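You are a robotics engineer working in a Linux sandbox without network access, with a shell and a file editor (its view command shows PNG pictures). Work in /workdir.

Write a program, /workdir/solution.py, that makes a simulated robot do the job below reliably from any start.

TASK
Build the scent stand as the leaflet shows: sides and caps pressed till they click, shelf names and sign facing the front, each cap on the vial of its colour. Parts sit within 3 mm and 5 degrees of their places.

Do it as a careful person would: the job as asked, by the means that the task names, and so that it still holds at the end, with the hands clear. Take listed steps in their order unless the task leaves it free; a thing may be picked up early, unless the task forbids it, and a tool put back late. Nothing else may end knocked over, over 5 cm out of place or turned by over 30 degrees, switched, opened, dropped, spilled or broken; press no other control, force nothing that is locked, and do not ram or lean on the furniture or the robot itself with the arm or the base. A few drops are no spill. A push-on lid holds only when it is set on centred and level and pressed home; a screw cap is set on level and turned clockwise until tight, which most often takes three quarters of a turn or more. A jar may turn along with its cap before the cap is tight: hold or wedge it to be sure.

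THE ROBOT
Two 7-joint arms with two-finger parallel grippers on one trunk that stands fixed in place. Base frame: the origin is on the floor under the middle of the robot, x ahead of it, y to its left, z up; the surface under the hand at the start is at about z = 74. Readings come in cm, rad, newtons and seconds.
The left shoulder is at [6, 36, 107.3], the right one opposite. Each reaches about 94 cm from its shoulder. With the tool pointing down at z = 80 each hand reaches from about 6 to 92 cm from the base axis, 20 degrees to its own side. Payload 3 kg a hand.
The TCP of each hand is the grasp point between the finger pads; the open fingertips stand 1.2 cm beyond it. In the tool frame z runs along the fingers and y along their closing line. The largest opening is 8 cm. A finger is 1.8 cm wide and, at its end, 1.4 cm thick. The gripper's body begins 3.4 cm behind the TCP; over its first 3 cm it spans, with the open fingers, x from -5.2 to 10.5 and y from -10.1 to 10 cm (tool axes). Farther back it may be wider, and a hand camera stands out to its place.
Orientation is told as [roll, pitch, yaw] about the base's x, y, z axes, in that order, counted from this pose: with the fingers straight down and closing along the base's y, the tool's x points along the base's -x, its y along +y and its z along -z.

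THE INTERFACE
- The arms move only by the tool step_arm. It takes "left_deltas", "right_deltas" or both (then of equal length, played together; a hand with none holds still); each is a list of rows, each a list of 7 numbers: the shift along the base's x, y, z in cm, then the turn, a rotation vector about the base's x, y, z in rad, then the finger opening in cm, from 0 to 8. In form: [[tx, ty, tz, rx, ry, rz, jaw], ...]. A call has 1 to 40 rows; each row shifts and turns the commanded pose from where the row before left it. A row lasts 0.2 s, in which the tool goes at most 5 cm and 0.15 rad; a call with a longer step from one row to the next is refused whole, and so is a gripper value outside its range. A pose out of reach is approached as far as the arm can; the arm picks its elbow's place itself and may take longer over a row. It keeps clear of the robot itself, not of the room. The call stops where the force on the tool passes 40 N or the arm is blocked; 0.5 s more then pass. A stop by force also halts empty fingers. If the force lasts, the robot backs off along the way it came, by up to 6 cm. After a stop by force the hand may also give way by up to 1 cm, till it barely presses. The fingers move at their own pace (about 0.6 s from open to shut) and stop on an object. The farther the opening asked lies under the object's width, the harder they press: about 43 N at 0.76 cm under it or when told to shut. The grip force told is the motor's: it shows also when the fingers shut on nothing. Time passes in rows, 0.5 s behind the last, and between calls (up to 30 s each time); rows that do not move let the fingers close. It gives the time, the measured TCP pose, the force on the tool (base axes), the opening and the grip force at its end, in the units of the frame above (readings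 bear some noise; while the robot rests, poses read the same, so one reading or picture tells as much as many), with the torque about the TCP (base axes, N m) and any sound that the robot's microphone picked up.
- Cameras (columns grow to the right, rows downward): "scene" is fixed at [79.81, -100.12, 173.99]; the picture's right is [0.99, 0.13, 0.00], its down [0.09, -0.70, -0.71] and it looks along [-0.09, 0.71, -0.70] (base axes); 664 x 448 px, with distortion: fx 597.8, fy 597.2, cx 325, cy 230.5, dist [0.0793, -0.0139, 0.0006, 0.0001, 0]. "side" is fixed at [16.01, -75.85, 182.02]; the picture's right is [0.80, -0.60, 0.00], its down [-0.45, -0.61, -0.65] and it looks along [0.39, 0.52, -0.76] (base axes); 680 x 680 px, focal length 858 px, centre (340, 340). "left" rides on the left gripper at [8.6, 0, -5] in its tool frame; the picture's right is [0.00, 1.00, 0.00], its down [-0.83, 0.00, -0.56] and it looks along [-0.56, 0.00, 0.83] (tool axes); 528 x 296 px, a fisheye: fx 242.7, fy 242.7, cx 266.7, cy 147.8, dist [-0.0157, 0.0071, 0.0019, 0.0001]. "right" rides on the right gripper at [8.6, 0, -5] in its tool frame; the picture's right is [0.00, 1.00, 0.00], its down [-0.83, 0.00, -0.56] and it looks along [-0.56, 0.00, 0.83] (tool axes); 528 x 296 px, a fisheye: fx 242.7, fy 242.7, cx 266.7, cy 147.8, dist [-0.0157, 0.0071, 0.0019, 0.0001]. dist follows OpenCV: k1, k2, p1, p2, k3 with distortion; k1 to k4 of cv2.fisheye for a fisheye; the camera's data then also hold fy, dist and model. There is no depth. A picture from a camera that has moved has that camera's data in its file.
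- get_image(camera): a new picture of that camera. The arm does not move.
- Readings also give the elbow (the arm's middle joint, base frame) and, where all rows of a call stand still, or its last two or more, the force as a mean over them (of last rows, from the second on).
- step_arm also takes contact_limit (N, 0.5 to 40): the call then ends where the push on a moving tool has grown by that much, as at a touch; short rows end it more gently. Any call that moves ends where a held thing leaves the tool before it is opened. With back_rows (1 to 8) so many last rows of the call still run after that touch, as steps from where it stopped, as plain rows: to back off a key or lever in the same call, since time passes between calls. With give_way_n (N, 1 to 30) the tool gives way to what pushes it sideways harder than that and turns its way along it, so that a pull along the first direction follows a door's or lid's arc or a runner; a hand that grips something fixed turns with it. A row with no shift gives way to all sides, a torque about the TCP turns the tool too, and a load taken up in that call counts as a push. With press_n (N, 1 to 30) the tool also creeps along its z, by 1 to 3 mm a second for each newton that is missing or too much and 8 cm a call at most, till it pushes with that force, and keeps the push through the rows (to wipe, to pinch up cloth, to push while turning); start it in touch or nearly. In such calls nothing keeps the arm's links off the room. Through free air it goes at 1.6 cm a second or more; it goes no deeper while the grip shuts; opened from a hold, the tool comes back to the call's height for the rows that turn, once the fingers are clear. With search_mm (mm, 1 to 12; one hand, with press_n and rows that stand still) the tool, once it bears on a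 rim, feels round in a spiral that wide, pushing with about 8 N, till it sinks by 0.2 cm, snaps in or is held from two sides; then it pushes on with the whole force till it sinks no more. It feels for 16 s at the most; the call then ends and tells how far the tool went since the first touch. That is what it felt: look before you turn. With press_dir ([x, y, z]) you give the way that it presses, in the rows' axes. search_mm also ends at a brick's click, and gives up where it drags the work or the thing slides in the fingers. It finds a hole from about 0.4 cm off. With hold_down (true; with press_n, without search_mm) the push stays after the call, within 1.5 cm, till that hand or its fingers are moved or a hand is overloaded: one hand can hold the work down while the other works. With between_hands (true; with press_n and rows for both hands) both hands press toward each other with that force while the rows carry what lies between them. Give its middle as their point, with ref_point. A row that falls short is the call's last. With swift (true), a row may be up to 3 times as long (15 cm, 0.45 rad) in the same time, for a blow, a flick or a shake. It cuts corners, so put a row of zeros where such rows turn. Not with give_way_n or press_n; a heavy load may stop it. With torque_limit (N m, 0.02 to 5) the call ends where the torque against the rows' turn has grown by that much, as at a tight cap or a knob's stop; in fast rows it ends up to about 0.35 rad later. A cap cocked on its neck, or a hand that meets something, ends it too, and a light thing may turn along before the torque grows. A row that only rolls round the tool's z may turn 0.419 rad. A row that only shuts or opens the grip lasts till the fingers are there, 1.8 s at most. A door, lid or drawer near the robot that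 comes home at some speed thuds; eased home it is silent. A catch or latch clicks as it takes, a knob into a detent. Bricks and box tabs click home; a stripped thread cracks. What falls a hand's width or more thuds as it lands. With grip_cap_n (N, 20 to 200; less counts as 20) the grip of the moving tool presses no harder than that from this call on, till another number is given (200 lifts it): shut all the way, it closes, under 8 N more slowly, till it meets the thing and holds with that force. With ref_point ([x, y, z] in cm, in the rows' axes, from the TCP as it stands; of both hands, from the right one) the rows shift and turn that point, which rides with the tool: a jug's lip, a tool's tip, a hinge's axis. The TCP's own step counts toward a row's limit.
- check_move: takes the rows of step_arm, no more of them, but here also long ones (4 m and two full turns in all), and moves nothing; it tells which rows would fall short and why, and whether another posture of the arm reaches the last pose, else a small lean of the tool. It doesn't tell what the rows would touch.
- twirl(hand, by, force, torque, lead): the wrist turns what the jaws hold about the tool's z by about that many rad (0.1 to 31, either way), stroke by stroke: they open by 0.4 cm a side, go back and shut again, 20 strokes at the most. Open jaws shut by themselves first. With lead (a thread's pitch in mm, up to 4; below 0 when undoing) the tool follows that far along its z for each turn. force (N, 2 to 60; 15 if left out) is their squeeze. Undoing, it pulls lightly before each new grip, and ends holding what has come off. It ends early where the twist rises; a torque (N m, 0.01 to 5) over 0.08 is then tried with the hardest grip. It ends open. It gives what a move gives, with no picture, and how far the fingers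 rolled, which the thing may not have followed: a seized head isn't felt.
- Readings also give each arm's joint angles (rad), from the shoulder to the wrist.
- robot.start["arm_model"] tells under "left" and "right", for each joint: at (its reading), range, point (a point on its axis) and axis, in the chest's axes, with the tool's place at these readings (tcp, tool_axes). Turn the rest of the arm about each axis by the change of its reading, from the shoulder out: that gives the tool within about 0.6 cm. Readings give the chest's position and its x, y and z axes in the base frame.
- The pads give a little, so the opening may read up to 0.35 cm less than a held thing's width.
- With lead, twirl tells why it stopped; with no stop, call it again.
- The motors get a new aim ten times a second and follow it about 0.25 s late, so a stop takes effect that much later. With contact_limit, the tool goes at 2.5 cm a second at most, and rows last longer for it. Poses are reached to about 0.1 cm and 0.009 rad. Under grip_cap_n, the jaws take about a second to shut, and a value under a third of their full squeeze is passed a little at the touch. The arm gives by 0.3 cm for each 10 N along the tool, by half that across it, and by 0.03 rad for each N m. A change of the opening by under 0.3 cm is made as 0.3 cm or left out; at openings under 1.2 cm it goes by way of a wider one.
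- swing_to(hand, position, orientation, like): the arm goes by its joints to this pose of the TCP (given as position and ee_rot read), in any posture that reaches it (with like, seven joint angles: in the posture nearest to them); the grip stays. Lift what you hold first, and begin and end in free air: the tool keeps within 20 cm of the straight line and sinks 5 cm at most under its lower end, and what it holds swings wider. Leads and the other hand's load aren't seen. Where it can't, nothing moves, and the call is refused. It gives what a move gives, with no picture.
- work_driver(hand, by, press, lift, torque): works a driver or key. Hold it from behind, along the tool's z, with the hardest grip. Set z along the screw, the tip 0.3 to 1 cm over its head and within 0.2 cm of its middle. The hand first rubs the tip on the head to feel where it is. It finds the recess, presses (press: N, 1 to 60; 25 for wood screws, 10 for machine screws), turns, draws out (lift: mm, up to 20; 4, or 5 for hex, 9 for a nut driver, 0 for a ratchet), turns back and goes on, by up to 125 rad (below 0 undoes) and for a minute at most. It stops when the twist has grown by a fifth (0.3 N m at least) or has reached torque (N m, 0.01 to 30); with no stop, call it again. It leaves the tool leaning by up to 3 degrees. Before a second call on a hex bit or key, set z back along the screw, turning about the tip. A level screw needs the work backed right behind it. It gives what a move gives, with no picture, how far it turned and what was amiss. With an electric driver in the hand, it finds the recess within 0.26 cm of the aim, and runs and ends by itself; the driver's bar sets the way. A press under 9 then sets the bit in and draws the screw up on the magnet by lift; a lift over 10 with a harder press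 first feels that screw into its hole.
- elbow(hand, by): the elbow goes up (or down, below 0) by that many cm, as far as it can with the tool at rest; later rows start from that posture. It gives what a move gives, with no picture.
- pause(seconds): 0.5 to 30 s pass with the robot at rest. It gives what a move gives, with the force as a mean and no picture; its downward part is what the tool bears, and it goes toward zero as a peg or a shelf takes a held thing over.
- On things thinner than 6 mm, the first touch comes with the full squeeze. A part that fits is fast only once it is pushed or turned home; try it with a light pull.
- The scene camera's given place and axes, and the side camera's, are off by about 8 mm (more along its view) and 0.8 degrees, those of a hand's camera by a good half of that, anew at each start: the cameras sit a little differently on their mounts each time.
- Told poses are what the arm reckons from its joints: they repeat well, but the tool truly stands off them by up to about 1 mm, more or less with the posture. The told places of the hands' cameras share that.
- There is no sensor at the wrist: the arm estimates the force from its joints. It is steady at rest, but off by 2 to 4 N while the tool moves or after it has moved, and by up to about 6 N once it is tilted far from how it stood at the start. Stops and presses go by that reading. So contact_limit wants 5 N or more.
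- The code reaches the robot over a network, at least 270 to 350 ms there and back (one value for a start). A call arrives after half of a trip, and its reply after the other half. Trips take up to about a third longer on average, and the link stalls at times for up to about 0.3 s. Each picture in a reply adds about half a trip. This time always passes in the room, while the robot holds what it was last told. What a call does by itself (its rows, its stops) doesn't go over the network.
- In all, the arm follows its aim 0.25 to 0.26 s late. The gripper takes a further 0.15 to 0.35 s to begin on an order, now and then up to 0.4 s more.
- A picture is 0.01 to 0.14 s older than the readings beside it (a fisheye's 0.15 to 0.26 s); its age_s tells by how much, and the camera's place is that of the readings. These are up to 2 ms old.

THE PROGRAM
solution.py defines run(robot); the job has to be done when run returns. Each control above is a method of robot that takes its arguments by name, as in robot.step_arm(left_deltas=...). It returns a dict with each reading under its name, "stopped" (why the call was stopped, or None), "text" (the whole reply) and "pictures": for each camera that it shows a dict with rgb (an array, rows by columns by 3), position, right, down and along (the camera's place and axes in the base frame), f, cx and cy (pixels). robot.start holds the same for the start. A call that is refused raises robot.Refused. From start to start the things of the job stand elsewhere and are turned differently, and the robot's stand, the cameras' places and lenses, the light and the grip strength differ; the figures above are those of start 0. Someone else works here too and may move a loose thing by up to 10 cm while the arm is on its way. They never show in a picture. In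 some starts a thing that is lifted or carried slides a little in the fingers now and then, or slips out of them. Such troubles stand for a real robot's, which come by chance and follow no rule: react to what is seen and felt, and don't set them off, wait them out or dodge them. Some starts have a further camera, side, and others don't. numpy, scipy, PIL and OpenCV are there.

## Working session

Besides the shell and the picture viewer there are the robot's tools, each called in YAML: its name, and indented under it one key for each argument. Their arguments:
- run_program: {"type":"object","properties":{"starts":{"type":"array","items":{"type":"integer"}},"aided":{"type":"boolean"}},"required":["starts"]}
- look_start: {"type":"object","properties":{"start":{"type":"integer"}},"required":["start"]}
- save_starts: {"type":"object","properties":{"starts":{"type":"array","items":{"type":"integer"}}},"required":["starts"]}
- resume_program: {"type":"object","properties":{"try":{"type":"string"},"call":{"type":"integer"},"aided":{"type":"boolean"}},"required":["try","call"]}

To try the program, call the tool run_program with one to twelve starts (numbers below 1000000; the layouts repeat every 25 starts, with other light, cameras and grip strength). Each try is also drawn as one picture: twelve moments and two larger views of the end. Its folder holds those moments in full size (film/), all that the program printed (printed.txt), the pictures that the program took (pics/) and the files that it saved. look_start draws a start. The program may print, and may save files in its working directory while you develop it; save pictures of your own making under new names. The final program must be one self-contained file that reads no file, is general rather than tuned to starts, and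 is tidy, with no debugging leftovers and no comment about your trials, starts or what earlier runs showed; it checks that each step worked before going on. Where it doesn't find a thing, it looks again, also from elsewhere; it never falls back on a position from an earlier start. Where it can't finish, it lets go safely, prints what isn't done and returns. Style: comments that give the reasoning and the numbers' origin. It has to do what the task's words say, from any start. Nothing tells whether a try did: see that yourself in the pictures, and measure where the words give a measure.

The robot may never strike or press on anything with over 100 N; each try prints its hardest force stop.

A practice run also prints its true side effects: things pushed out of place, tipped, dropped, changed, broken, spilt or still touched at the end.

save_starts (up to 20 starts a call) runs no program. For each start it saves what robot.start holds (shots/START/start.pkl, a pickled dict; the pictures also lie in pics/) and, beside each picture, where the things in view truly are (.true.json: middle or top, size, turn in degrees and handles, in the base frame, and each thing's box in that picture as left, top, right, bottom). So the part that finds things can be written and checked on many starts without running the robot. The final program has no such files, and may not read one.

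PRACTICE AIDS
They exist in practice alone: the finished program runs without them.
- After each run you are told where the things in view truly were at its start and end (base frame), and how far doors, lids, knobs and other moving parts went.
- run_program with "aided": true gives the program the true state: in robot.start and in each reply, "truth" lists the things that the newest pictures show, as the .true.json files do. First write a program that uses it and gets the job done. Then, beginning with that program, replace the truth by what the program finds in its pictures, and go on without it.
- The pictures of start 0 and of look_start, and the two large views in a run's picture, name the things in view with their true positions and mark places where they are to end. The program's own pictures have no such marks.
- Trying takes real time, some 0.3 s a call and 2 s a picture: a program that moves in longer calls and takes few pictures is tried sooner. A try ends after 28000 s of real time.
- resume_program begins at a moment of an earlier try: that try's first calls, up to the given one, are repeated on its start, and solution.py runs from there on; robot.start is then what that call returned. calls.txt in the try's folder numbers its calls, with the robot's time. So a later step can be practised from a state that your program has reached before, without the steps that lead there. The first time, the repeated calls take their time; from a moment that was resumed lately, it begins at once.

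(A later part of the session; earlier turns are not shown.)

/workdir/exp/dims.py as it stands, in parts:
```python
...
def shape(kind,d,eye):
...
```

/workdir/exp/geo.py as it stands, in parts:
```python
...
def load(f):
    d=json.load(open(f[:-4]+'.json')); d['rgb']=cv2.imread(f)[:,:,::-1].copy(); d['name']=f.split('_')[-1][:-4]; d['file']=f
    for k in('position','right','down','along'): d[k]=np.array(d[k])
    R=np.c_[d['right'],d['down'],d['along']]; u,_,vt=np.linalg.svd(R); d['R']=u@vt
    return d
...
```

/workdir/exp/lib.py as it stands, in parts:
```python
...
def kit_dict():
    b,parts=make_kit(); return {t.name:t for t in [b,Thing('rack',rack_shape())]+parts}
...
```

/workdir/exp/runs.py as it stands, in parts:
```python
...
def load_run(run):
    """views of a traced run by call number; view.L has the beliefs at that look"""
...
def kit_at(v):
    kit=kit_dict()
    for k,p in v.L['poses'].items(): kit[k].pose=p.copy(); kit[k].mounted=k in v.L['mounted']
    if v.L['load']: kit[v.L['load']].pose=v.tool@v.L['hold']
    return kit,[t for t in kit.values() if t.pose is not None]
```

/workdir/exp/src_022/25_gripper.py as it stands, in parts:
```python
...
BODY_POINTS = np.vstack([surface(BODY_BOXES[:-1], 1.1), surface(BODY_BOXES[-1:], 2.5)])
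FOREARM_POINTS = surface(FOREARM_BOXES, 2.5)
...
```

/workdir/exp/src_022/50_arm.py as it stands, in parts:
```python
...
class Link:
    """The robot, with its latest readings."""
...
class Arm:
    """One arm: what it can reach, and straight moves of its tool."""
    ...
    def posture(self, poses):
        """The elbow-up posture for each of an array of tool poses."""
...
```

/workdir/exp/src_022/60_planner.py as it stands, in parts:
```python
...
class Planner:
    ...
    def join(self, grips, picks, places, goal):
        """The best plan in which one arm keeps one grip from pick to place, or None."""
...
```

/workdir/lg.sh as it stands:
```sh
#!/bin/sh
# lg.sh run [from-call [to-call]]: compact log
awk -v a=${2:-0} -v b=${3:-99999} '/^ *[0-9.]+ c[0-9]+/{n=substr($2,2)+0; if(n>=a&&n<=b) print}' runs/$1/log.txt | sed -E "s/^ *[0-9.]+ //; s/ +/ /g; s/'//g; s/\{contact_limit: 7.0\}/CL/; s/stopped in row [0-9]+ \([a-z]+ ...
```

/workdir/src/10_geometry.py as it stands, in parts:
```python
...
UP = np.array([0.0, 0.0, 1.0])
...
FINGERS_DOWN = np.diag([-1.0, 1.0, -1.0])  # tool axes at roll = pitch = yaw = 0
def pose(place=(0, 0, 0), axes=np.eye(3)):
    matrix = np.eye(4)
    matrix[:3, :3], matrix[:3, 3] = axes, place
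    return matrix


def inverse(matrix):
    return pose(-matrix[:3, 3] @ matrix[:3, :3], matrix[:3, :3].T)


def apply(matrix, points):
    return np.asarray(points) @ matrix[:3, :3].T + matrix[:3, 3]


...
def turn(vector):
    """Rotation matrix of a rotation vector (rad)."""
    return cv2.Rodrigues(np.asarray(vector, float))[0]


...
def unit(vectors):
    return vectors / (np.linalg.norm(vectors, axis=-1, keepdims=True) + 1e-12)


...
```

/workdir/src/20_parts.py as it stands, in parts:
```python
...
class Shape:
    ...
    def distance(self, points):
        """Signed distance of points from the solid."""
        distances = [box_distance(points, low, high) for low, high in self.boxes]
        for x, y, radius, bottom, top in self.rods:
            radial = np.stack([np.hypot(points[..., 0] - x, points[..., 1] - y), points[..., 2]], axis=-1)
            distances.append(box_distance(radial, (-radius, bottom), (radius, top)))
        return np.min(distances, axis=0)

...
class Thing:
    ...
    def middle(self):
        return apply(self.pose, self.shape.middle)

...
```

```bash
cd /workdir && W=190 ./lg.sh 022_start2 292 335 | grep -v "^c[0-9]* [lr] "; cat > exp/t_dbg3.py <<'E'
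from exp.runs import *
run='022_start2'
arms,V,D=load_run(run); v=V[279]; kit,things=kit_at(v); arm=arms['right']
for j in D['joints']:
    if j[0] in (278,280,281): 
        print(j); T=pose(j[2],Rotation.from_euler('xyz',j[3]).as_matrix()@FINGERS_DOWN); po=arm.posture(T); print(po.forearm.round(2))
        pts=apply(po.forearm,FOREARM_POINTS); bp=apply(T,BODY_POINTS)
        print('low',pts[:,2].min(),sorted((round(t.shape.distance(apply(inverse(t.pose),pts)).min(),1),t.name) for t in things)[:3],sorted((round(t.shape.distance(apply(inverse(t.pose),bp)).min(),1),t.name) for t in things)[:3])
print({t.name:t.middle.round(1).tolist() for t in things})
E
python -m exp.t_dbg3; ls runs/022_start2 runs/022_start2/film | head -40; grep -n "281" runs/022_start2/calls.txt | head -3
```

```text
c292 seek yellow vial 
c292 search yellow vial 0 [68.2 -11.2 76.0] up[.2 -1.0 0] views [286, 288, 290, 292]
c313 search yellow vial .84 [74.5 -32.7 76.9] up[0 0 1.0] views [302, 305, 307, 309, 311, 313]
c320 search yellow vial .75 [74.5 -32.7 76.9] up[0 0 1.0] views [311, 313, 316, 318, 320]
c320 checks green cap .70/.07, yellow cap .90/.08, purple cap .90/.04, red cap .78/.02, blue cap .78/.08, orange cap .82/.06, green vial .77/.05
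c320 take yellow vial right 1.00 h-73 l-25 > h71 l-25 grip[.2 0 4.0][70 -8 84]
c322 fit 322 yellow vial [.01 .05 -.02] [0 .0 0] s.97/.95 n32
c327 held 327 yellow vial [0 0 .00] [0 0 0] s.67
c327 insert right 1.00 h-73 l-25 > h71 l-25 grip[.2 0 4.0][70 -8 84]
c329 held 329 yellow vial [0 0 .00] [0 0 0] s.85
c329 fit 329 board+ [.09 -.04 .01] [-.1 .1 0] s.93/.91 n414
c329 fit 329 cream shelf [.01 .02 0] [0 0 .1] s.97/.96 n127
(278, 'right', [74.59, -32.38, 84.0], [0.002, 0.435, 1.562], [-2.152, -1.265, 1.981, 1.538, 0.766, 1.059, -1.777], [29.38, -14.1, 113.7])
[[ 7.3000e-01 -4.6000e-01  5.1000e-01  6.6900e+01]
 [ 1.0000e-01  8.1000e-01  5.8000e-01 -2.7330e+01]
 [-6.8000e-01 -3.7000e-01  6.3000e-01  1.0453e+02]
 [ 0.0000e+00  0.0000e+00  0.0000e+00  1.0000e+00]]
low 93.1378592656954 [(np.float64(5.3), 'sign'), (np.float64(10.0), 'left side'), (np.float64(12.3), 'right side')] [(np.float64(6.9), 'yellow vial'), (np.float64(7.1), 'green vial'), (np.float64(7.3), 'sign')]
(280, 'right', [74.46, -32.42, 83.96], [0.003, 0.435, 1.562], [-2.149, -1.264, 1.981, 1.545, 0.768, 1.056, -1.78], [29.31, -14.09, 113.7])
[[ 7.200e-01 -4.600e-01  5.100e-01  6.679e+01]
 [ 1.000e-01  8.100e-01  5.800e-01 -2.738e+01]
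 [-6.800e-01 -3.700e-01  6.300e-01  1.045e+02]
 [ 0.000e+00  0.000e+00  0.000e+00  1.000e+00]]
low 93.11640299044758 [(np.float64(5.3), 'sign'), (np.float64(10.0), 'left side'), (np.float64(12.3), 'right side')] [(np.float64(6.8), 'yellow vial'), (np.float64(7.1), 'green vial'), (np.float64(7.4), 'sign')]
(281, 'right', [74.74, -32.41, 83.29], [-0.012, 0.429, 1.553], [-2.157, -1.272, 1.991, 1.538, 0.778, 1.038, -1.772], [29.49, -14.21, 113.31])
[[ 7.2000e-01 -4.7000e-01  5.2000e-01  6.6860e+01]
 [ 1.0000e-01  8.0000e-01  5.9000e-01 -2.7550e+01]
 [-6.9000e-01 -3.7000e-01  6.2000e-01  1.0379e+02]
 [ 0.0000e+00  0.0000e+00  0.0000e+00  1.0000e+00]]
low 92.41814775553902 [(np.float64(4.8), 'sign'), (np.float64(9.5), 'left side'), (np.float64(12.2), 'right side')] [(np.float64(6.2), 'yellow vial'), (np.float64(6.6), 'green vial'), (np.float64(7.2), 'sign')]
{'board': [67.1, -3.1, 74.8], 'rack': [61.8, 33.8, 74.8], 'left side': [75.2, -5.8, 82.6], 'right side': [59.1, -0.3, 82.6], 'brown shelf': [69.1, 2.8, 78.4], 'pink shelf': [67.4, -2.2, 81.4], 'cream shelf': [65.8, -7.1, 84.4], 'sign': [64.6, -10.5, 91.4], 'orange vial': [72.9, 1.4, 81.3], 'blue vial': [65.3, 4.1, 81.3], 'red vial': [71.2, -3.6, 84.3], 'purple vial': [63.6, -1.0, 84.3], 'yellow vial': [74.5, -32.6, 76.9], 'green vial': [81.8, -24.7, 76.9], 'orange cap': [52.7, -32.0, 74.9], 'blue cap': [72.5, -41.7, 74.9], 'red cap': [66.8, -25.7, 74.9], 'purple cap': [58.7, -24.8, 74.9], 'yellow cap': [60.7, -32.8, 74.9], 'green cap': [69.8, -32.2, 74.9]}
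runs/022_start2:
calls.txt
ck081.pkl
ck096.pkl
ck114.pkl
ck122.pkl
ck139.pkl
ck146.pkl
ck162.pkl
ck179.pkl
ck196.pkl
ck212.pkl
ck228.pkl
ck245.pkl
ck261.pkl
ck277.pkl
ck320.pkl
ck336.pkl
ck352.pkl
ck370.pkl
ck388.pkl
ck405.pkl
ck422.pkl
ck439.pkl
ck456.pkl
film
film.png
fit039.jpg
fit051.jpg
fit054.jpg
fit066.jpg
fit069.jpg
fit081.jpg
fit084.jpg
fit096.jpg
fit099.jpg
fit106.jpg
fit114.jpg
fit117.jpg
fit124.jpg
281:281 698.2 s step_arm
```

```bash
cd /workdir && cat > exp/t_swivel.py <<'E'
from exp.runs import *
allsw=[]
for run in sys.argv[1:]:
    D=pickle.load(open(f'{run}/looks.pkl','rb')); ck=sorted(glob.glob(f'{run}/ck*.pkl'))
    class R: Refused=Exception; start=pickle.load(open(ck[0],'rb'))['start']
    link=Link(R); arms={k:Arm(link,k) for k in('left','right')}; out=[]
    for n,side,p,r,q,e in D['joints']:
        arm=arms[side]; T=pose(p,Rotation.from_euler('xyz',r).as_matrix()@FINGERS_DOWN); w=arm.posture(T).forearm[:3,3]
        o=unit(w-arm.shoulder); up=unit(UP-o*o[2]); be=np.cross(up,o); d=np.array(e)-arm.shoulder
        sw=np.degrees(np.arctan2(d@be,d@up))*arm.sign; allsw.append(sw)
        if abs(sw)>30: out.append('%d%s:%.0f'%(n,side[0],sw))
    print(run[5:],len(D['joints']),' '.join(out)[:420])
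print(np.percentile(allsw,[0,1,5,25,50,75,95,99,100]).round(0))
print(np.array(R.start['arm_model']['right']['range']),np.array(R.start['arm_model']['left']['range']))
E
python -m exp.t_swivel runs/022_start*
```

```text
022_start1 346 1l:35 28r:32 38r:33 40r:32 41r:33 42r:32 43r:31 45r:60 47r:62 48r:62 49r:62 50r:60 52r:52 54r:52 55r:53 56r:53 57r:52 59r:33 61r:36 62r:37 63r:37 64r:34 66r:73 107l:35 109l:35 110l:36 111l:35 112l:35 113l:34 114l:33 117r:76 119r:76 120r:76 121r:76 122r:76 124r:61 126r:62 127r:61 128r:61 129r:61 130r:61 131r:60 133r:83 137l:31 138l:30 139l:30 146l:38 152l:38 158l:-51 160l:-32 162l:-33 166l:-42 168l:-40 169l:-42 170l:-
022_start10 298 1l:31 26r:36 28r:50 30r:73 38r:54 40r:54 41r:55 42r:55 43r:54 45r:77 47r:78 48r:78 49r:78 50r:77 52r:75 70l:36 71r:43 73r:43 74r:42 75r:42 76r:39 77r:37 78r:73 86l:-31 88l:-32 89l:-32 90l:-32 93l:65 102r:45 104r:-33 121l:-31 122l:-31 123l:-31 124l:-32 125l:-32 126l:-32 178r:-54 180r:-55 181r:-56 182r:-55 183r:-55 185r:-45 187r:-45 188r:-43 189r:-43 190r:-44 191r:-44 192r:-44 194r:-44 196r:-43 197r:-48 198r:-48 199r:-
022_start12 396 1l:30 28r:33 30r:71 69r:77 80l:45 88r:35 90r:55 92r:75 125r:-30 126r:-31 127r:-31 128r:-32 129r:-32 130r:-33 131r:-32 133r:-34 134l:34 136l:33 137l:35 138l:35 139l:35 141l:36 143l:36 144l:36 145l:36 146l:36 147l:36 148l:35 151r:-64 153r:-64 154r:-64 155r:-64 156r:-64 158r:-63 159r:-63 160r:-63 161r:-32 172r:58 176r:-35 178r:-35 179r:-35 180r:-35 181r:-36 192r:35 324r:30 336r:32 338r:31 339r:32 340r:32 343r:64 345r:64
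022_start13 393 26r:57 28r:48 30r:72 31l:34 33l:58 35l:42 37l:37 39l:36 40l:38 41l:37 42l:40 44l:65 45l:65 46l:65 47l:75 56r:72 62r:82 66r:78 68r:78 69r:74 70r:74 71r:74 73r:65 75r:66 76r:66 77r:66 78r:65 80r:80 122l:33 123l:33 124l:31 164r:-44 174r:-41 176r:-54 178r:-54 179r:-55 180r:-55 181r:-55 183r:-54 184r:-54 185r:-54 203r:31 224l:33 241r:38 268l:53 285r:-37 291r:72 300l:32 303r:52 307r:86 311r:44 313r:44 314r:46 315r:46 316r:
022_start14 307 30r:46 314l:54 322r:38 324r:39 325r:39 326r:39 327r:39 328r:39 329r:37 330r:34 332r:31 334r:31 335r:32 336r:32 337r:31 342r:31 343r:31 344r:31 345r:31 346r:30 357l:-33 359l:-33 360l:-35 361l:-35 362l:-34 363l:-34 364l:-33 365l:-31 374l:-31 376l:-32 377l:-33 378l:-33 379l:-32 380l:-32 381l:-31 384l:68 392r:35 394r:36 395r:37 396r:37 397r:36 398r:36 399r:35 400r:33 402r:41 407l:69 408r:46 411l:48 413l:69
022_start15 568 1l:33 28r:32 33l:36 38r:32 40r:33 41r:32 42r:32 43r:32 45r:64 47r:64 48r:65 49r:65 50r:63 52r:54 54r:54 55r:55 56r:55 57r:55 59r:46 60r:47 61r:47 62r:71 64l:32 75l:-36 101l:44 103l:73 105l:32 114l:32 123r:32 138l:32 147l:32 156r:32 171l:32 186l:33 195r:32 210l:40 220l:-57 222l:-32 223r:35 226l:-79 228l:-76 230l:-85 232l:-79 234l:-79 235l:-80 236l:-80 237l:-80 239l:-83 241l:-84 242l:-84 243l:-83 244l:-83 245l:-82 246l
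022_start16 324 26r:38 28r:55 30r:72 31l:31 38r:42 40r:44 41r:42 42r:42 43r:42 45r:74 47r:75 48r:76 49r:76 50r:75 52r:73 85r:37 87r:37 88r:37 89r:37 90r:36 91r:35 126l:33 143r:36 150l:34 155r:-59 157r:-33 163r:-50 165r:-32 166l:31 168l:31 169l:31 170l:31 171l:32 173l:40 175l:42 176l:42 177l:42 178l:42 179l:43 180l:41 182l:73 183r:-60 185r:-60 186r:-60 187r:-61 188r:-59 190r:-60 191r:-60 192r:-58 193r:-32 206l:34 226l:34 392l:35 400r
022_start17 296 28r:32 35l:39 46l:32 47l:34 48l:34 49l:30 67l:32 69l:33 70l:34 71l:33 72l:33 84l:47 86l:48 87l:49 88l:49 89l:48 108l:35 110l:37 111l:37 112l:37 113l:37 114l:36 115l:34 167l:-35 169l:-34 170l:-38 171l:-38 172l:-36 174l:-49 176l:-49 177l:-50 178l:-50 179l:-49 180l:-50 181l:-50 281r:48 282l:46 284l:45 285l:45 286l:45 287l:45 317r:45 335l:53 337l:53 338l:54 339l:53 340l:53 395r:40
022_start18 401 10r:46 12r:71 24r:50 26r:46 28r:67 30r:73 31l:37 38r:47 40r:47 41r:48 42r:48 43r:47 45r:74 47r:74 48r:75 49r:75 50r:73 52r:73 72r:35 74r:35 75r:36 76r:37 77r:35 78r:33 113l:32 115l:31 116l:31 117l:32 120l:37 122l:37 123l:37 124l:37 125l:37 127l:49 129l:50 130l:51 131l:51 132l:51 133l:49 134l:47 136l:72 137r:-43 139r:-43 140r:-46 141r:-45 142r:-44 144r:-53 146r:-54 147r:-54 148r:-54 149r:-54 150r:-54 151r:-53 154l:59 
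022_start2 353 26r:61 28r:40 35l:40 53l:-48 55l:-48 56l:-51 57l:-51 58l:-50 60l:-40 62l:-39 63l:-40 64l:-40 65l:-40 77r:31 78r:32 79r:32 80r:31 98r:-40 100r:-40 101r:-41 102r:-41 103r:-41 105r:-36 107r:-37 108r:-38 109r:-38 110r:-38 111r:-38 112r:-39 113r:-39 164r:-39 166r:-39 167r:-41 168r:-41 169r:-40 171r:-34 173r:-35 174r:-36 175r:-36 176r:-36 177r:-36 178r:-34 180r:-31 197l:42 199l:42 200l:42 201l:42 202l:43 216l:32 217l:32 21
022_start4 286 26r:-36 30r:73 35l:39 55r:-34 57r:-35 58r:-36 59r:-36 60r:-39 61r:-38
022_start7 403 31l:39 33l:31 35l:61 37l:73 47r:31 82l:-47 85r:31 105l:34 130r:49 132r:71 136r:51 138r:51 139r:52 140r:52 141r:51 143r:52 145r:53 146r:53 147r:53 148r:52 150r:81 169r:46 171r:46 172r:47 173r:47 174r:44 175r:42 176r:77 195r:70 197r:70 198r:70 199r:70 200r:69 202r:59 204r:60 205r:60 206r:60 207r:60 208r:56 209r:55 211r:73 212r:30 237r:30 251l:68 269l:65 271l:65 272l:66 273l:66 274l:65 275l:65 276l:65 277l:67 278r:31 28
[-86. -68. -54.  -7.   7.  20.  48.  73. 102.]
[[-2.86234  2.86234]
 [-1.72788  1.72788]
 [-2.86234  2.86234]
 [ 0.10472  3.03687]
 [-2.86234  2.86234]
 [-0.57596  3.12414]
 [-3.64774  2.07694]] [[-2.86234  2.86234]
 [-1.72788  1.72788]
 [-2.86234  2.86234]
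 [ 0.10472  3.03687]
 [-2.86234  2.86234]
 [-0.57596  3.12414]
 [-3.64774  2.07694]]
```

```bash
cd /workdir && cat > exp/t_fore.py <<'E'
from exp.runs import *
def fk(model,q,chest):
    T=np.eye(4); frames=[]
    for p,a,at,qq in zip(model['point'],model['axis'],model['at'],q):
        R=turn(np.array(a)*(qq-at)); T=T@pose(np.array(p)-R@p,R); frames.append(pose(chest)@T)
    return frames
def true_forearm(start,side,q):
    m=start['arm_model'][side]; F=fk(m,q,start['chest position']); along=F[4][:3,:3]@m['axis'][4]; hinge=F[4][:3,:3]@m['axis'][5]; w=apply(F[4],m['point'][4]); e=apply(F[2],m['point'][3])
    along=along*np.sign(along@(w-e)); return w,along,hinge,e
if __name__=='__main__':
  for run in sys.argv[1:]:
    D=pickle.load(open(f'{run}/looks.pkl','rb')); ck=sorted(glob.glob(f'{run}/ck*.pkl'))
    class R: Refused=Exception; start=pickle.load(open(ck[0],'rb'))['start']
    link=Link(R); arms={k:Arm(link,k) for k in('left','right')}; out=[]; L=D['looks']; kit=kit_dict()
    for n,side,p,r,q,e in D['joints']:
        if n<36: continue
        arm=arms[side]; T=pose(p,Rotation.from_euler('xyz',r).as_matrix()@FINGERS_DOWN); M=arm.posture(T).forearm
        w,along,hinge,e2=true_forearm(R.start,side,q); hinge=hinge*np.sign(hinge@np.cross(along,T[:3,2])) if 0 else hinge
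        sg=np.sign(true_forearm(R.start,side,arm.usual_joints)[2]@arm.posture(Arm(link,side).pose).forearm[:3,1]); hinge=hinge*sg
        A=pose(w,np.c_[along,hinge,np.cross(along,hinge)]); l=L[max(k for k in L if k<=n)]
        things=[kit[k].at(P) for k,P in l['poses'].items() if k!=l['load']]
        d=[min((round(float(t.shape.distance(apply(inverse(t.pose)@F,FOREARM_POINTS)).min()),1),t.name) for t in things) for F in (M,A)]
        if d[1][0]<2.5: out.append('%d%s %s/%s %s'%(n,side[0],d[0][0],d[1][0],d[1][1]))
    print(run[5:],'; '.join(out)[:600])
E
python -m exp.t_fore runs/022_start*
```

```text
022_start1 261r 4.4/1.7 sign; 263r 4.3/1.5 sign; 264r 2.7/0.7 sign; 265r 2.7/0.6 sign; 266r 3.1/0.8 sign; 345r 2.1/0.7 sign; 346r 2.1/0.7 sign; 347r 3.3/2.1 sign; 395r 5.1/1.7 sign; 396r 5.0/1.8 sign
022_start10 181r 2.3/1.1 right side; 182r 2.3/1.1 right side; 197r 2.4/-0.1 sign; 198r 2.4/-0.1 sign; 199r 3.1/0.5 sign; 213r 3.8/0.3 sign; 214r 3.8/0.3 sign; 215r 5.8/1.4 sign
022_start12 346r 7.2/2.4 sign; 347r 7.2/2.4 sign; 516r 2.5/-0.4 sign; 517r 2.5/-0.4 sign; 518r 2.8/0.3 sign
022_start13 
022_start14 
022_start15 814r 3.9/2.4 sign
022_start16 230r 1.5/1.2 sign; 231r 1.4/1.2 sign; 310r 1.5/1.3 sign; 311r 1.5/1.4 sign
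022_start17 
022_start18 274r 0.7/2.2 sign; 275r 0.7/2.2 sign; 322r 1.6/1.9 sign; 323r 1.6/2.0 sign
022_start2 233r 1.3/0.7 sign; 234r 1.3/0.7 sign; 265r 4.4/2.2 sign; 266r 4.4/2.2 sign; 267r 6.9/2.0 sign; 278r 5.3/-0.7 sign; 280r 5.3/-0.8 sign; 281r 4.8/-0.8 sign
022_start4 155r 1.6/1.4 sign; 156r 1.6/1.4 sign; 157r 3.6/2.0 sign; 359r 2.0/0.1 sign; 360r 2.0/0.2 sign; 361r 3.7/1.3 sign
022_start7 255r 1.6/1.8 right side; 256r 1.6/1.7 right side; 346r 1.6/1.2 sign; 347r 1.6/1.2 sign; 348r 2.6/2.4 sign; 432r 2.9/2.4 sign
```

```bash
cd /workdir && cat > solution.py <<'E'
import numpy as np
def run(robot):
    def show(tag,r): print(tag,r['t'],r['right_position'],r['right_ee_rot'],'Q',r['right_joint angles'],'E',r['right_elbow'],r['stopped'])
    r=robot.pause(seconds=0.5); show('start',r)
    r=robot.elbow(hand='right',by=30); show('up',r); print(r['text'][:400])
    r=robot.step_arm(right_deltas=[[0,0,0,0,0,0,4.3]]*3); show('still',r)
    r=robot.step_arm(right_deltas=[[0,0,-1,0,0,0,4.3]]*3); show('down',r)
    r=robot.step_arm(right_deltas=[[0,0,-.6,0,0,0,4.3]]*4,contact_limit=7); show('down',r)
    r=robot.step_arm(right_deltas=[[0,0,0,0,0,0,4.3]]*10); show('still',r)
    r=robot.step_arm(right_deltas=[[0,0,2,0,0,0,4.3]]*8); show('rise',r)
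    r=robot.elbow(hand='right',by=30); show('up',r); print(r['text'][:400])
E
```

```text
(no output)
```

resume_program:
  try: "022_start2"
  call: 278

```text
start 2: the program ran to its end; ended at 710 s after 8 calls; force stops 0; side effects: none; picture: runs/023_start2/film.png
truly, at the start (base frame, cm): stand board middle [67.2, -3.0, 74.9], turned 161.0 degrees; brown shelf middle [71.6, 21.8, 74.9], turned -7.0 degrees; orange vial middle [86.9, -23.4, 76.9], turned -15.0 degrees; blue vial middle [72.1, -22.9, 76.9], turned 1.0 degrees; pink shelf middle [86.5, -5.2, 74.9], turned -90.0 degrees; red vial middle [80.8, -29.9, 76.9], turned 17.0 degrees; purple vial middle [91.9, -34.4, 76.9], turned 2.0 degrees; cream shelf middle [72.0, 13.3, 74.9], turned 0.0 degrees; yellow vial middle [74.5, -32.6, 76.9], turned -12.0 degrees; green vial middle [81.8, -24.7, 76.9], turned 3.0 degrees; name board middle [73.2, -18.8, 76.1], turned 180.0 degrees; stepped side middle [62.5, 36.8, 82.5], turned -104.0 degrees; stepped side middle [61.1, 30.9, 82.5], turned -104.0 degrees; orange cap middle [52.7, -32.0, 74.9], turned -154.0 degrees; blue cap middle [72.4, -41.7, 74.9], turned 102.0 degrees; red cap middle [66.8, -25.7, 74.9], turned -79.0 degrees
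truly, at the end (base frame, cm): stand board middle [67.2, -3.0, 74.9], turned 161.0 degrees; brown shelf middle [69.1, 2.8, 78.5], turned 161.0 degrees; orange vial middle [73.0, 1.5, 81.3], turned 175.0 degrees; blue vial middle [65.3, 4.2, 81.3], turned 128.0 degrees; pink shelf middle [67.4, -2.2, 81.5], turned 161.0 degrees; red vial middle [71.2, -3.4, 84.3], turned -140.0 degrees; purple vial middle [63.6, -0.9, 84.3], turned -90.0 degrees; cream shelf middle [65.9, -7.0, 84.5], turned 161.0 degrees; yellow vial middle [74.5, -32.6, 76.9], turned -12.0 degrees; green vial middle [81.8, -24.7, 76.9], turned 3.0 degrees; name board middle [64.7, -10.4, 91.4], turned 161.0 degrees; stepped side middle [59.1, -0.3, 82.7], turned 162.0 degrees; stepped side middle [75.2, -5.7, 82.7], turned 161.0 degrees; orange cap middle [52.7, -32.0, 74.9], turned -154.0 degrees; blue cap middle [72.4, -41.7, 74.9], turned 102.0 degrees; red cap middle [66.8, -25.7, 74.9], turned -79.0 degrees
start 696.2 [74.59, -32.36, 83.96] [0.004, 0.436, 1.562] Q [-2.152, -1.267, 1.981, 1.538, 0.766, 1.059, -1.777] E [29.4, -14.11, 113.59] None
up 698.4 [74.56, -32.35, 84.04] [0.002, 0.436, 1.562] Q [-2.709, -0.791, 2.786, 1.58, -0.229, 0.899, -1.244] E [32.49, -26.92, 124.01] None
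t: 698.4
left_position: [28.06, 57.99, 112.0]
left_ee_rot: [-0.002, 0.002, 0.0]
left_contact_force: [0.9, 1.9, 0.9]
left_wrist_torque: [-0.39, 0.08, 0.13]
left_opening: 4.3
left_grasp_force: 0.0
left_joint angles: [-0.881, -0.799, 0.08, 2.644, 0.059, 1.297, -0.841]
left_elbow: [-4.21, 22.5, 135.2]
right_position: [74.56, -32.35, 84.04]
right_ee_rot: [0.002, 0.436, 1.562]
right_contact_force: [0.9,
still 699.8 [74.52, -32.41, 83.97] [0.003, 0.434, 1.562] Q [-2.709, -0.791, 2.784, 1.58, -0.225, 0.899, -1.248] E [32.49, -26.92, 124.01] None
down 701.2 [74.54, -32.4, 81.02] [0.003, 0.434, 1.562] Q [-2.649, -0.867, 2.709, 1.567, -0.133, 0.852, -1.281] E [33.19, -25.4, 122.0] None
down 703.0 [74.55, -32.4, 78.61] [0.003, 0.434, 1.562] Q [-2.58, -0.948, 2.621, 1.552, -0.01, 0.819, -1.337] E [33.4, -23.58, 119.9] None
still 705.9 [74.54, -32.4, 78.61] [0.003, 0.434, 1.562] Q [-2.58, -0.946, 2.621, 1.552, -0.01, 0.819, -1.337] E [33.4, -23.59, 119.99] None
rise 708.4 [74.56, -32.41, 94.5] [0.005, 0.434, 1.562] Q [-2.358, -0.773, 2.328, 1.567, 0.117, 1.051, -1.506] E [28.7, -21.8, 125.99] None
up 709.9 [74.57, -32.4, 94.54] [0.004, 0.437, 1.562] Q [-2.567, -0.661, 2.611, 1.567, -0.133, 1.052, -1.363] E [29.29, -25.9, 127.8] None
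t: 709.9
left_position: [28.06, 57.98, 112.01]
left_ee_rot: [-0.002, 0.002, 0.0]
left_contact_force: [1.7, 1.7, 0.2]
left_wrist_torque: [-0.28, -0.01, -0.03]
left_opening: 4.3
left_grasp_force: 0.0
left_joint angles: [-0.881, -0.799, 0.08, 2.644, 0.059, 1.297, -0.841]
left_elbow: [-4.28, 22.51, 135.2]
right_position: [74.57, -32.4, 94.54]
right_ee_rot: [0.004, 0.437, 1.562]
right_contact_force: [-
```

```bash
cd /workdir && W=250 ./lg.sh 022_start1 36 46; echo; W=250 ./lg.sh 022_start7 294 306; echo; W=200 ./lg.sh 022_start7 200 262 | cut -c1-170; grep -h "take .* shelf" runs/022_start*/log.txt | grep -v '!!' | awk '{print $7,$8,$9,$11,$12,$13,$14,$15}' | cut -d']' -f1 | sort -t'l' -k2 | awk '{printf "%s | ", $0}'
```

```text
c36 marks {board: [19.2, -8.0], brown shelf: [3.7, -.4], pink shelf: [9.5, 0], cream shelf: [5.8, -.3], sign: [3.9, -.5]}
c36 [[-.031 -.333 -.473 .005 -.003 .006], [-.120 .262 1.066 -.006 0 .002]]
c36 {board: [70.0 -8.7]-88, rack: [78.9 29.8]-81, left side: [79.4 26.9]-81, right side: [78.4 32.8]-81, brown shelf: [69.0 18.7]4, pink shelf: [87.2 -8.7]-89, cream shelf: [78.9 8.5]-9, sign: [71.9 -23.0]180, orange vial: [87.4 -36.0]-138, blue vial
c36 take pink shelf right .14 h1 l24 > h180 l24 grip[0 -.3 2.4][48 -2 74]
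c39 fit 39 pink shelf [-.09 0 .03] [.1 0 -.2] s.67/.57 n283
c41 r CL [86.78 -8.79 76.34] F [.2 -1.9 2.6] open 6.61 
c42 r [86.86 -8.81 76.72] F [-.6 -1.4 3.2] open 4.76 stopped in row 4 (right hand): F passed its limit at 40 N (the readings are from after the stop)
c44 held 44 pink shelf [0 .00 0] [0 .0 0] s.67
c44 set_down right .14 h1 l24 > h180 l24 grip[0 -.3 2.4][48 -2 74]
c46 held 46 pink shelf [0 .00 0] [0 0 .0] s.70

c294 checks pink shelf .78/.16, brown shelf .74/.08, rack .92/.14
c294 marks {cream shelf: [.0, -1.3, .0, -1.1, .7, -1.3, -.5, -1.1, 1.0, -1.3, -1.0, -1.1]}
c294 take cream shelf left .80 h93 l-28 > h-0 l-28 grip[0 .4 2.4][30 -2 74]
c297 fit 297 cream shelf [.01 .09 -.05] [.1 0 -.1] s.88/.71 n256
c299 l CL [63.62 7.68 76.41] F [-1.2 -2.2 2.1] open 6.6 
c300 l [63.71 7.66 76.76] F [-1.0 -1.4 2.4] open 4.74 stopped in row 4 (left hand): F passed its limit at 40 N (the readings are from after the stop)
c302 held 302 cream shelf [-.24 0 -.22] [-.4 -2.5 -.3] s.72
c302 set_down left .80 h93 l-28 > h-0 l-28 grip[0 .4 2.4][30 -2 74]
c304 held 304 cream shelf [-.37 -.01 .15] [-.1 -3.7 -.2] s.82
c306 l CL [30.16 -2.48 77.05] F [-.1 -1.0 -1.3] open 4.74 TOUCH

c201 held 201 brown shelf [0 0 0] [0 0 0] s.67
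c201 insert right 1.00 h171 l-5 > h85 l-5 grip[0 0 1.4][55 -8 78]
c203 held 203 brown shelf [0 0 0] [0 .0 0] s.68
c203 fit 203 board+ [-.06 .10 -.03] [0 0 -.2] s.88/.88 n188
c205 r CL [55.08 -8.05 79.60] F [.1 .6 1.2] open 4.79 TOUCH
c206 r {P8, gw2} [55.09 -8.05 79.60] F [-1.1 -.9 7.9] open 4.79 
c207 r [55.07 -8.06 79.60] F [0 1.0 1.0] open 6.08 
c208 r relax [55.08 -8.08 79.67] F [-.4 .3 1.4] open 6.08 
c210 fit 210 board+ [-.03 .10 .10] [-.1 0 .0] s.63/.57 n364
c210 fit 210 brown shelf [-.02 .10 .43] [-2.6 -.1 -.2] s.82/.78 n150
c210 !! insert the brown shelf does not sit in its place
c210 recover
c212 r relax [28.02 -57.97 111.96] F [-.1 .4 .2] open 6.08 
c213 l relax [27.99 57.99 112.05] F [-.6 -.5 -1.4] open 2.5 
c213 review 
c223 fit 223 board+ [.03 -.16 -.12] [0 -.1 0] s.68/.62 n2080
c223 seek brown shelf 
c223 search brown shelf .70 [55.0 -8.2 78.9] up[0 0 1.0] views [215, 218, 220, 223]
c225 checks green cap .89/.06, purple cap .88/.06, red cap .63/.05, sign .89/.12, cream shelf .68/.12, pink shelf .90/.14
c225 marks {brown shelf: [.0, .0, -.2, .0, 1.7, .0, -1.9, 0]}
c225 take brown shelf left 1.00 h-95 l-2 > h-95 l-5 grip[0 .0 1.4][55 -8 78]
c227 fit 227 brown shelf [.02 -.06 .09] [0 .0 0] s.67/.46 n145
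c229 l CL [55.03 -8.24 79.52] F [-1.9 -.7 .1] open 6.1 
c230 l [55.04 -8.23 79.54] F [-1.6 -.5 0] open 4.77 
c232 held 232 brown shelf [-.07 .01 .50] [-.2 2.8 -.1] s.61
c233 l CL [55.01 -8.22 79.56] F [-2.4 -.4 -1.8] open 4.77 stopped in row 4 (left hand): F passed its limit at 40 N (the readings are from after the stop)
c234 l [55.01 -8.21 79.56] F [-2.5 -.5 -.9] open 6.07 
c235 !! take the brown shelf has slid in the fingers
c235 recover
c237 r relax [28.00 -58.00 111.95] F [-.6 .2 1.7] open 7.97 
c238 l relax [28.00 57.97 111.97] F [-1.1 .2 -1.1] open 6.07 
c238 review 
c248 fit 248 board+ [.03 -.02 -.01] [0 -.1 0] s.69/.63 n2082
c248 seek brown shelf 
c248 search brown shelf .67 [55.0 -8.2 78.5] up[0 0 1.0] views [240, 243, 245, 248]
c250 checks green cap .89/.06, purple cap .90/.04, red cap .80/.08, sign .90/.10, cream shelf .67/.09, pink shelf .89/.12
c250 marks {brown shelf: [.0, .0, .0, .0, 1.7, .0, -1.7, 0]}
c250 take pink shelf right .60 h1 l0 > h-5 l-0 grip[0 .0 2.2][60 -9 81]
c253 fit 253 pink shelf [.05 .09 .22] [0 -.1 0] s.75/.67 n281
c255 r CL [76.52 -8.05 76.19] F [-.5 .4 .8] open 6.58 
c256 r [76.52 -8.06 76.19] F [-.4 .6 .8] open 5.32 
c258 held 258 pink shelf [0 0 .00] [0 0 0] s.76
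c258 insert right .60 h1 l0 > h-5 l-0 grip[0 .0 2.2][60 -9 81]
c260 held 260 pink shelf [0 .00 0] [0 0 0] s.66
c260 fit 260 board+ [0 .13 0] [0 .0 .1] s.74/.70 n326
c262 r CL [60.32 -8.54 82.79] F [-3.3 -.3 3.8] open 5.32 
1.00 h4 l-0 h-87 l0 grip[0.0 0.0 1.5 | 1.00 h-4 l-0 h-89 l0 grip[0.0 0.0 1.5 | 0.80 h-90 l-0 h0 l-0 grip[-8.1 0.0 2.2 | 1.00 h-7 l-0 h162 l0 grip[0.0 0.0 1.5 | 0.95 h90 l-0 h92 l0 grip[0.0 0.0 1.5 | 1.00 h172 l-10 h-168 l-10 grip[-0.1 0.0 1.6 | 1.00 h-4 l-10 h-88 l-10 grip[0.1 0.0 1.6 | 1.00 h90 l-10 h161 l-10 grip[0.1 0.0 1.6 | 0.80 h91 l-15 h-91 l-15 grip[0.2 0.0 1.6 | 1.00 h90 l-15 h-91 l-15 grip[0.2 0.0 1.6 | 1.00 h175 l-15 h91 l-15 grip[-0.2 0.0 1.6 | 0.80 h88 l-16 h-0 l-16 grip[0.0 0.2 2.4 | 1.00 h90 l-16 h-2 l-16 grip[0.0 0.2 2.4 | 1.00 h-95 l-2 h-95 l-5 grip[0.0 0.0 1.4 | 0.80 h93 l-28 h-0 l-28 grip[0.0 0.4 2.4 | 1.00 h90 l-30 h-91 l-30 grip[-2.9 0.0 1.7 | 0.33 h-180 l-32 h0 l-32 grip[0.0 -0.4 2.4 | 0.40 h-90 l-4 h175 l-4 grip[0.0 -0.1 2.2 | 1.00 h-88 l-4 h175 l-4 grip[0.0 -0.1 2.2 | 1.00 h-2 l-5 h-85 l-5 grip[0.0 0.0 1.4 | 1.00 h7 l-5 h-85 l-5 grip[0.0 0.0 1.4 | 1.00 h-11 l-5 h-89 l-5 grip[0.0 0.0 1.4 | 1.00 h-5 l-5 h-89 l-5 grip[0.0 0.0 1.4 | 1.00 h3 l-5 h-89 l-5 grip[0.0 0.0 1.4 | 1.00 h-90 l-5 h-91 l-5 grip[0.0 0.0 1.4 | 1.00 h-4 l-5 h-91 l-5 grip[0.1 0.0 1.6 | 0.80 h-2 l-5 h-92 l-5 grip[0.1 0.0 1.6 | 0.64 h-90 l-5 h-95 l-5 grip[0.1 0.0 1.6 | 1.00 h0 l-5 h12 l-5 grip[0.0 0.0 1.4 | 1.00 h171 l-5 h85 l-5 grip[-0.0 0.0 1.4 | 1.00 h90 l-5 h92 l-5 grip[-0.1 0.0 1.6 | 1.00 h-180 l-5 h93 l-5 grip[-0.0 0.0 1.4 | 0.60 h-83 l-8 h-175 l-8 grip[0.0 -0.1 2.3 | 0.60 h-87 l-8 h-179 l-8 grip[0.0 -0.1 2.3 | 0.60 h-90 l-8 h71 l-8 grip[0.0 -0.1 2.3 | 0.60 h7 l0 h-2 l-0 grip[0.0 0.0 2.2 | 0.60 h1 l0 h-5 l-0 grip[0.0 0.0 2.2 | 1.00 h-94 l0 h-78 l0 grip[0.0 0.0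 2.2 | 1.00 h-91 l0 h179 l0 grip[0.0 0.0 2.2 | 1.00 h90 l0 h91 l0 grip[0.0 0.0 1.9 | 0.26 h7 l10 h44 l-39 grip[6.7 0.0 0.2 | 0.80 h-87 l12 h180 l12 grip[-0.0 0.2 2.3 | 0.80 h-90 l12 h180 l12 grip[-0.0 0.2 2.3 | 0.80 h3 l16 h180 l16 grip[-0.0 -0.2 2.4 | 1.00 h-2 l16 h180 l16 grip[-0.0 -0.2 2.4 | 0.80 h-86 l16 h180 l16 grip[-0.0 0.2 2.4 | 0.60 h-0 l20 h180 l20 grip[-0.0 -0.3 2.4 | 0.65 h3 l20 h180 l20 grip[-0.0 -0.3 2.4 | 0.75 h0 l20 h180 l20 grip[-0.0 -0.3 2.4 | 0.80 h1 l20 h180 l20 grip[-0.0 0.3 2.4 | 0.14 h1 l24 h180 l24 grip[-0.0 -0.3 2.4 | 0.20 h-10 l24 h180 l24 grip[-8.1 -0.3 2.4 | 1.00 h180 l4 h-2 l4 grip[-0.0 -0.1 2.2 | 1.00 h-180 l4 h-5 l4 grip[-0.0 -0.1 2.2 | 1.00 h-171 l4 h1 l4 grip[-0.0 -0.1 2.2 | 1.00 h-180 l4 h1 l4 grip[-0.0 -0.1 2.2 | 1.00 h-5 l4 h102 l4 grip[-0.0 -0.1 2.2 | 1.00 h-6 l4 h102 l4 grip[-0.0 -0.1 2.2 | 0.58 h-99 l4 h180 l4 grip[-0.0 0.1 2.2 | 1.00 h-180 l4 h3 l4 grip[-0.0 -0.1 2.2 | 1.00 h180 l4 h5 l4 grip[-0.0 -0.1 2.2 | 1.00 h-180 l8 h-2 l8 grip[-0.0 -0.1 2.3 | 0.68 h-95 l8 h0 l8 grip[-0.0 0.1 2.3 | 
```

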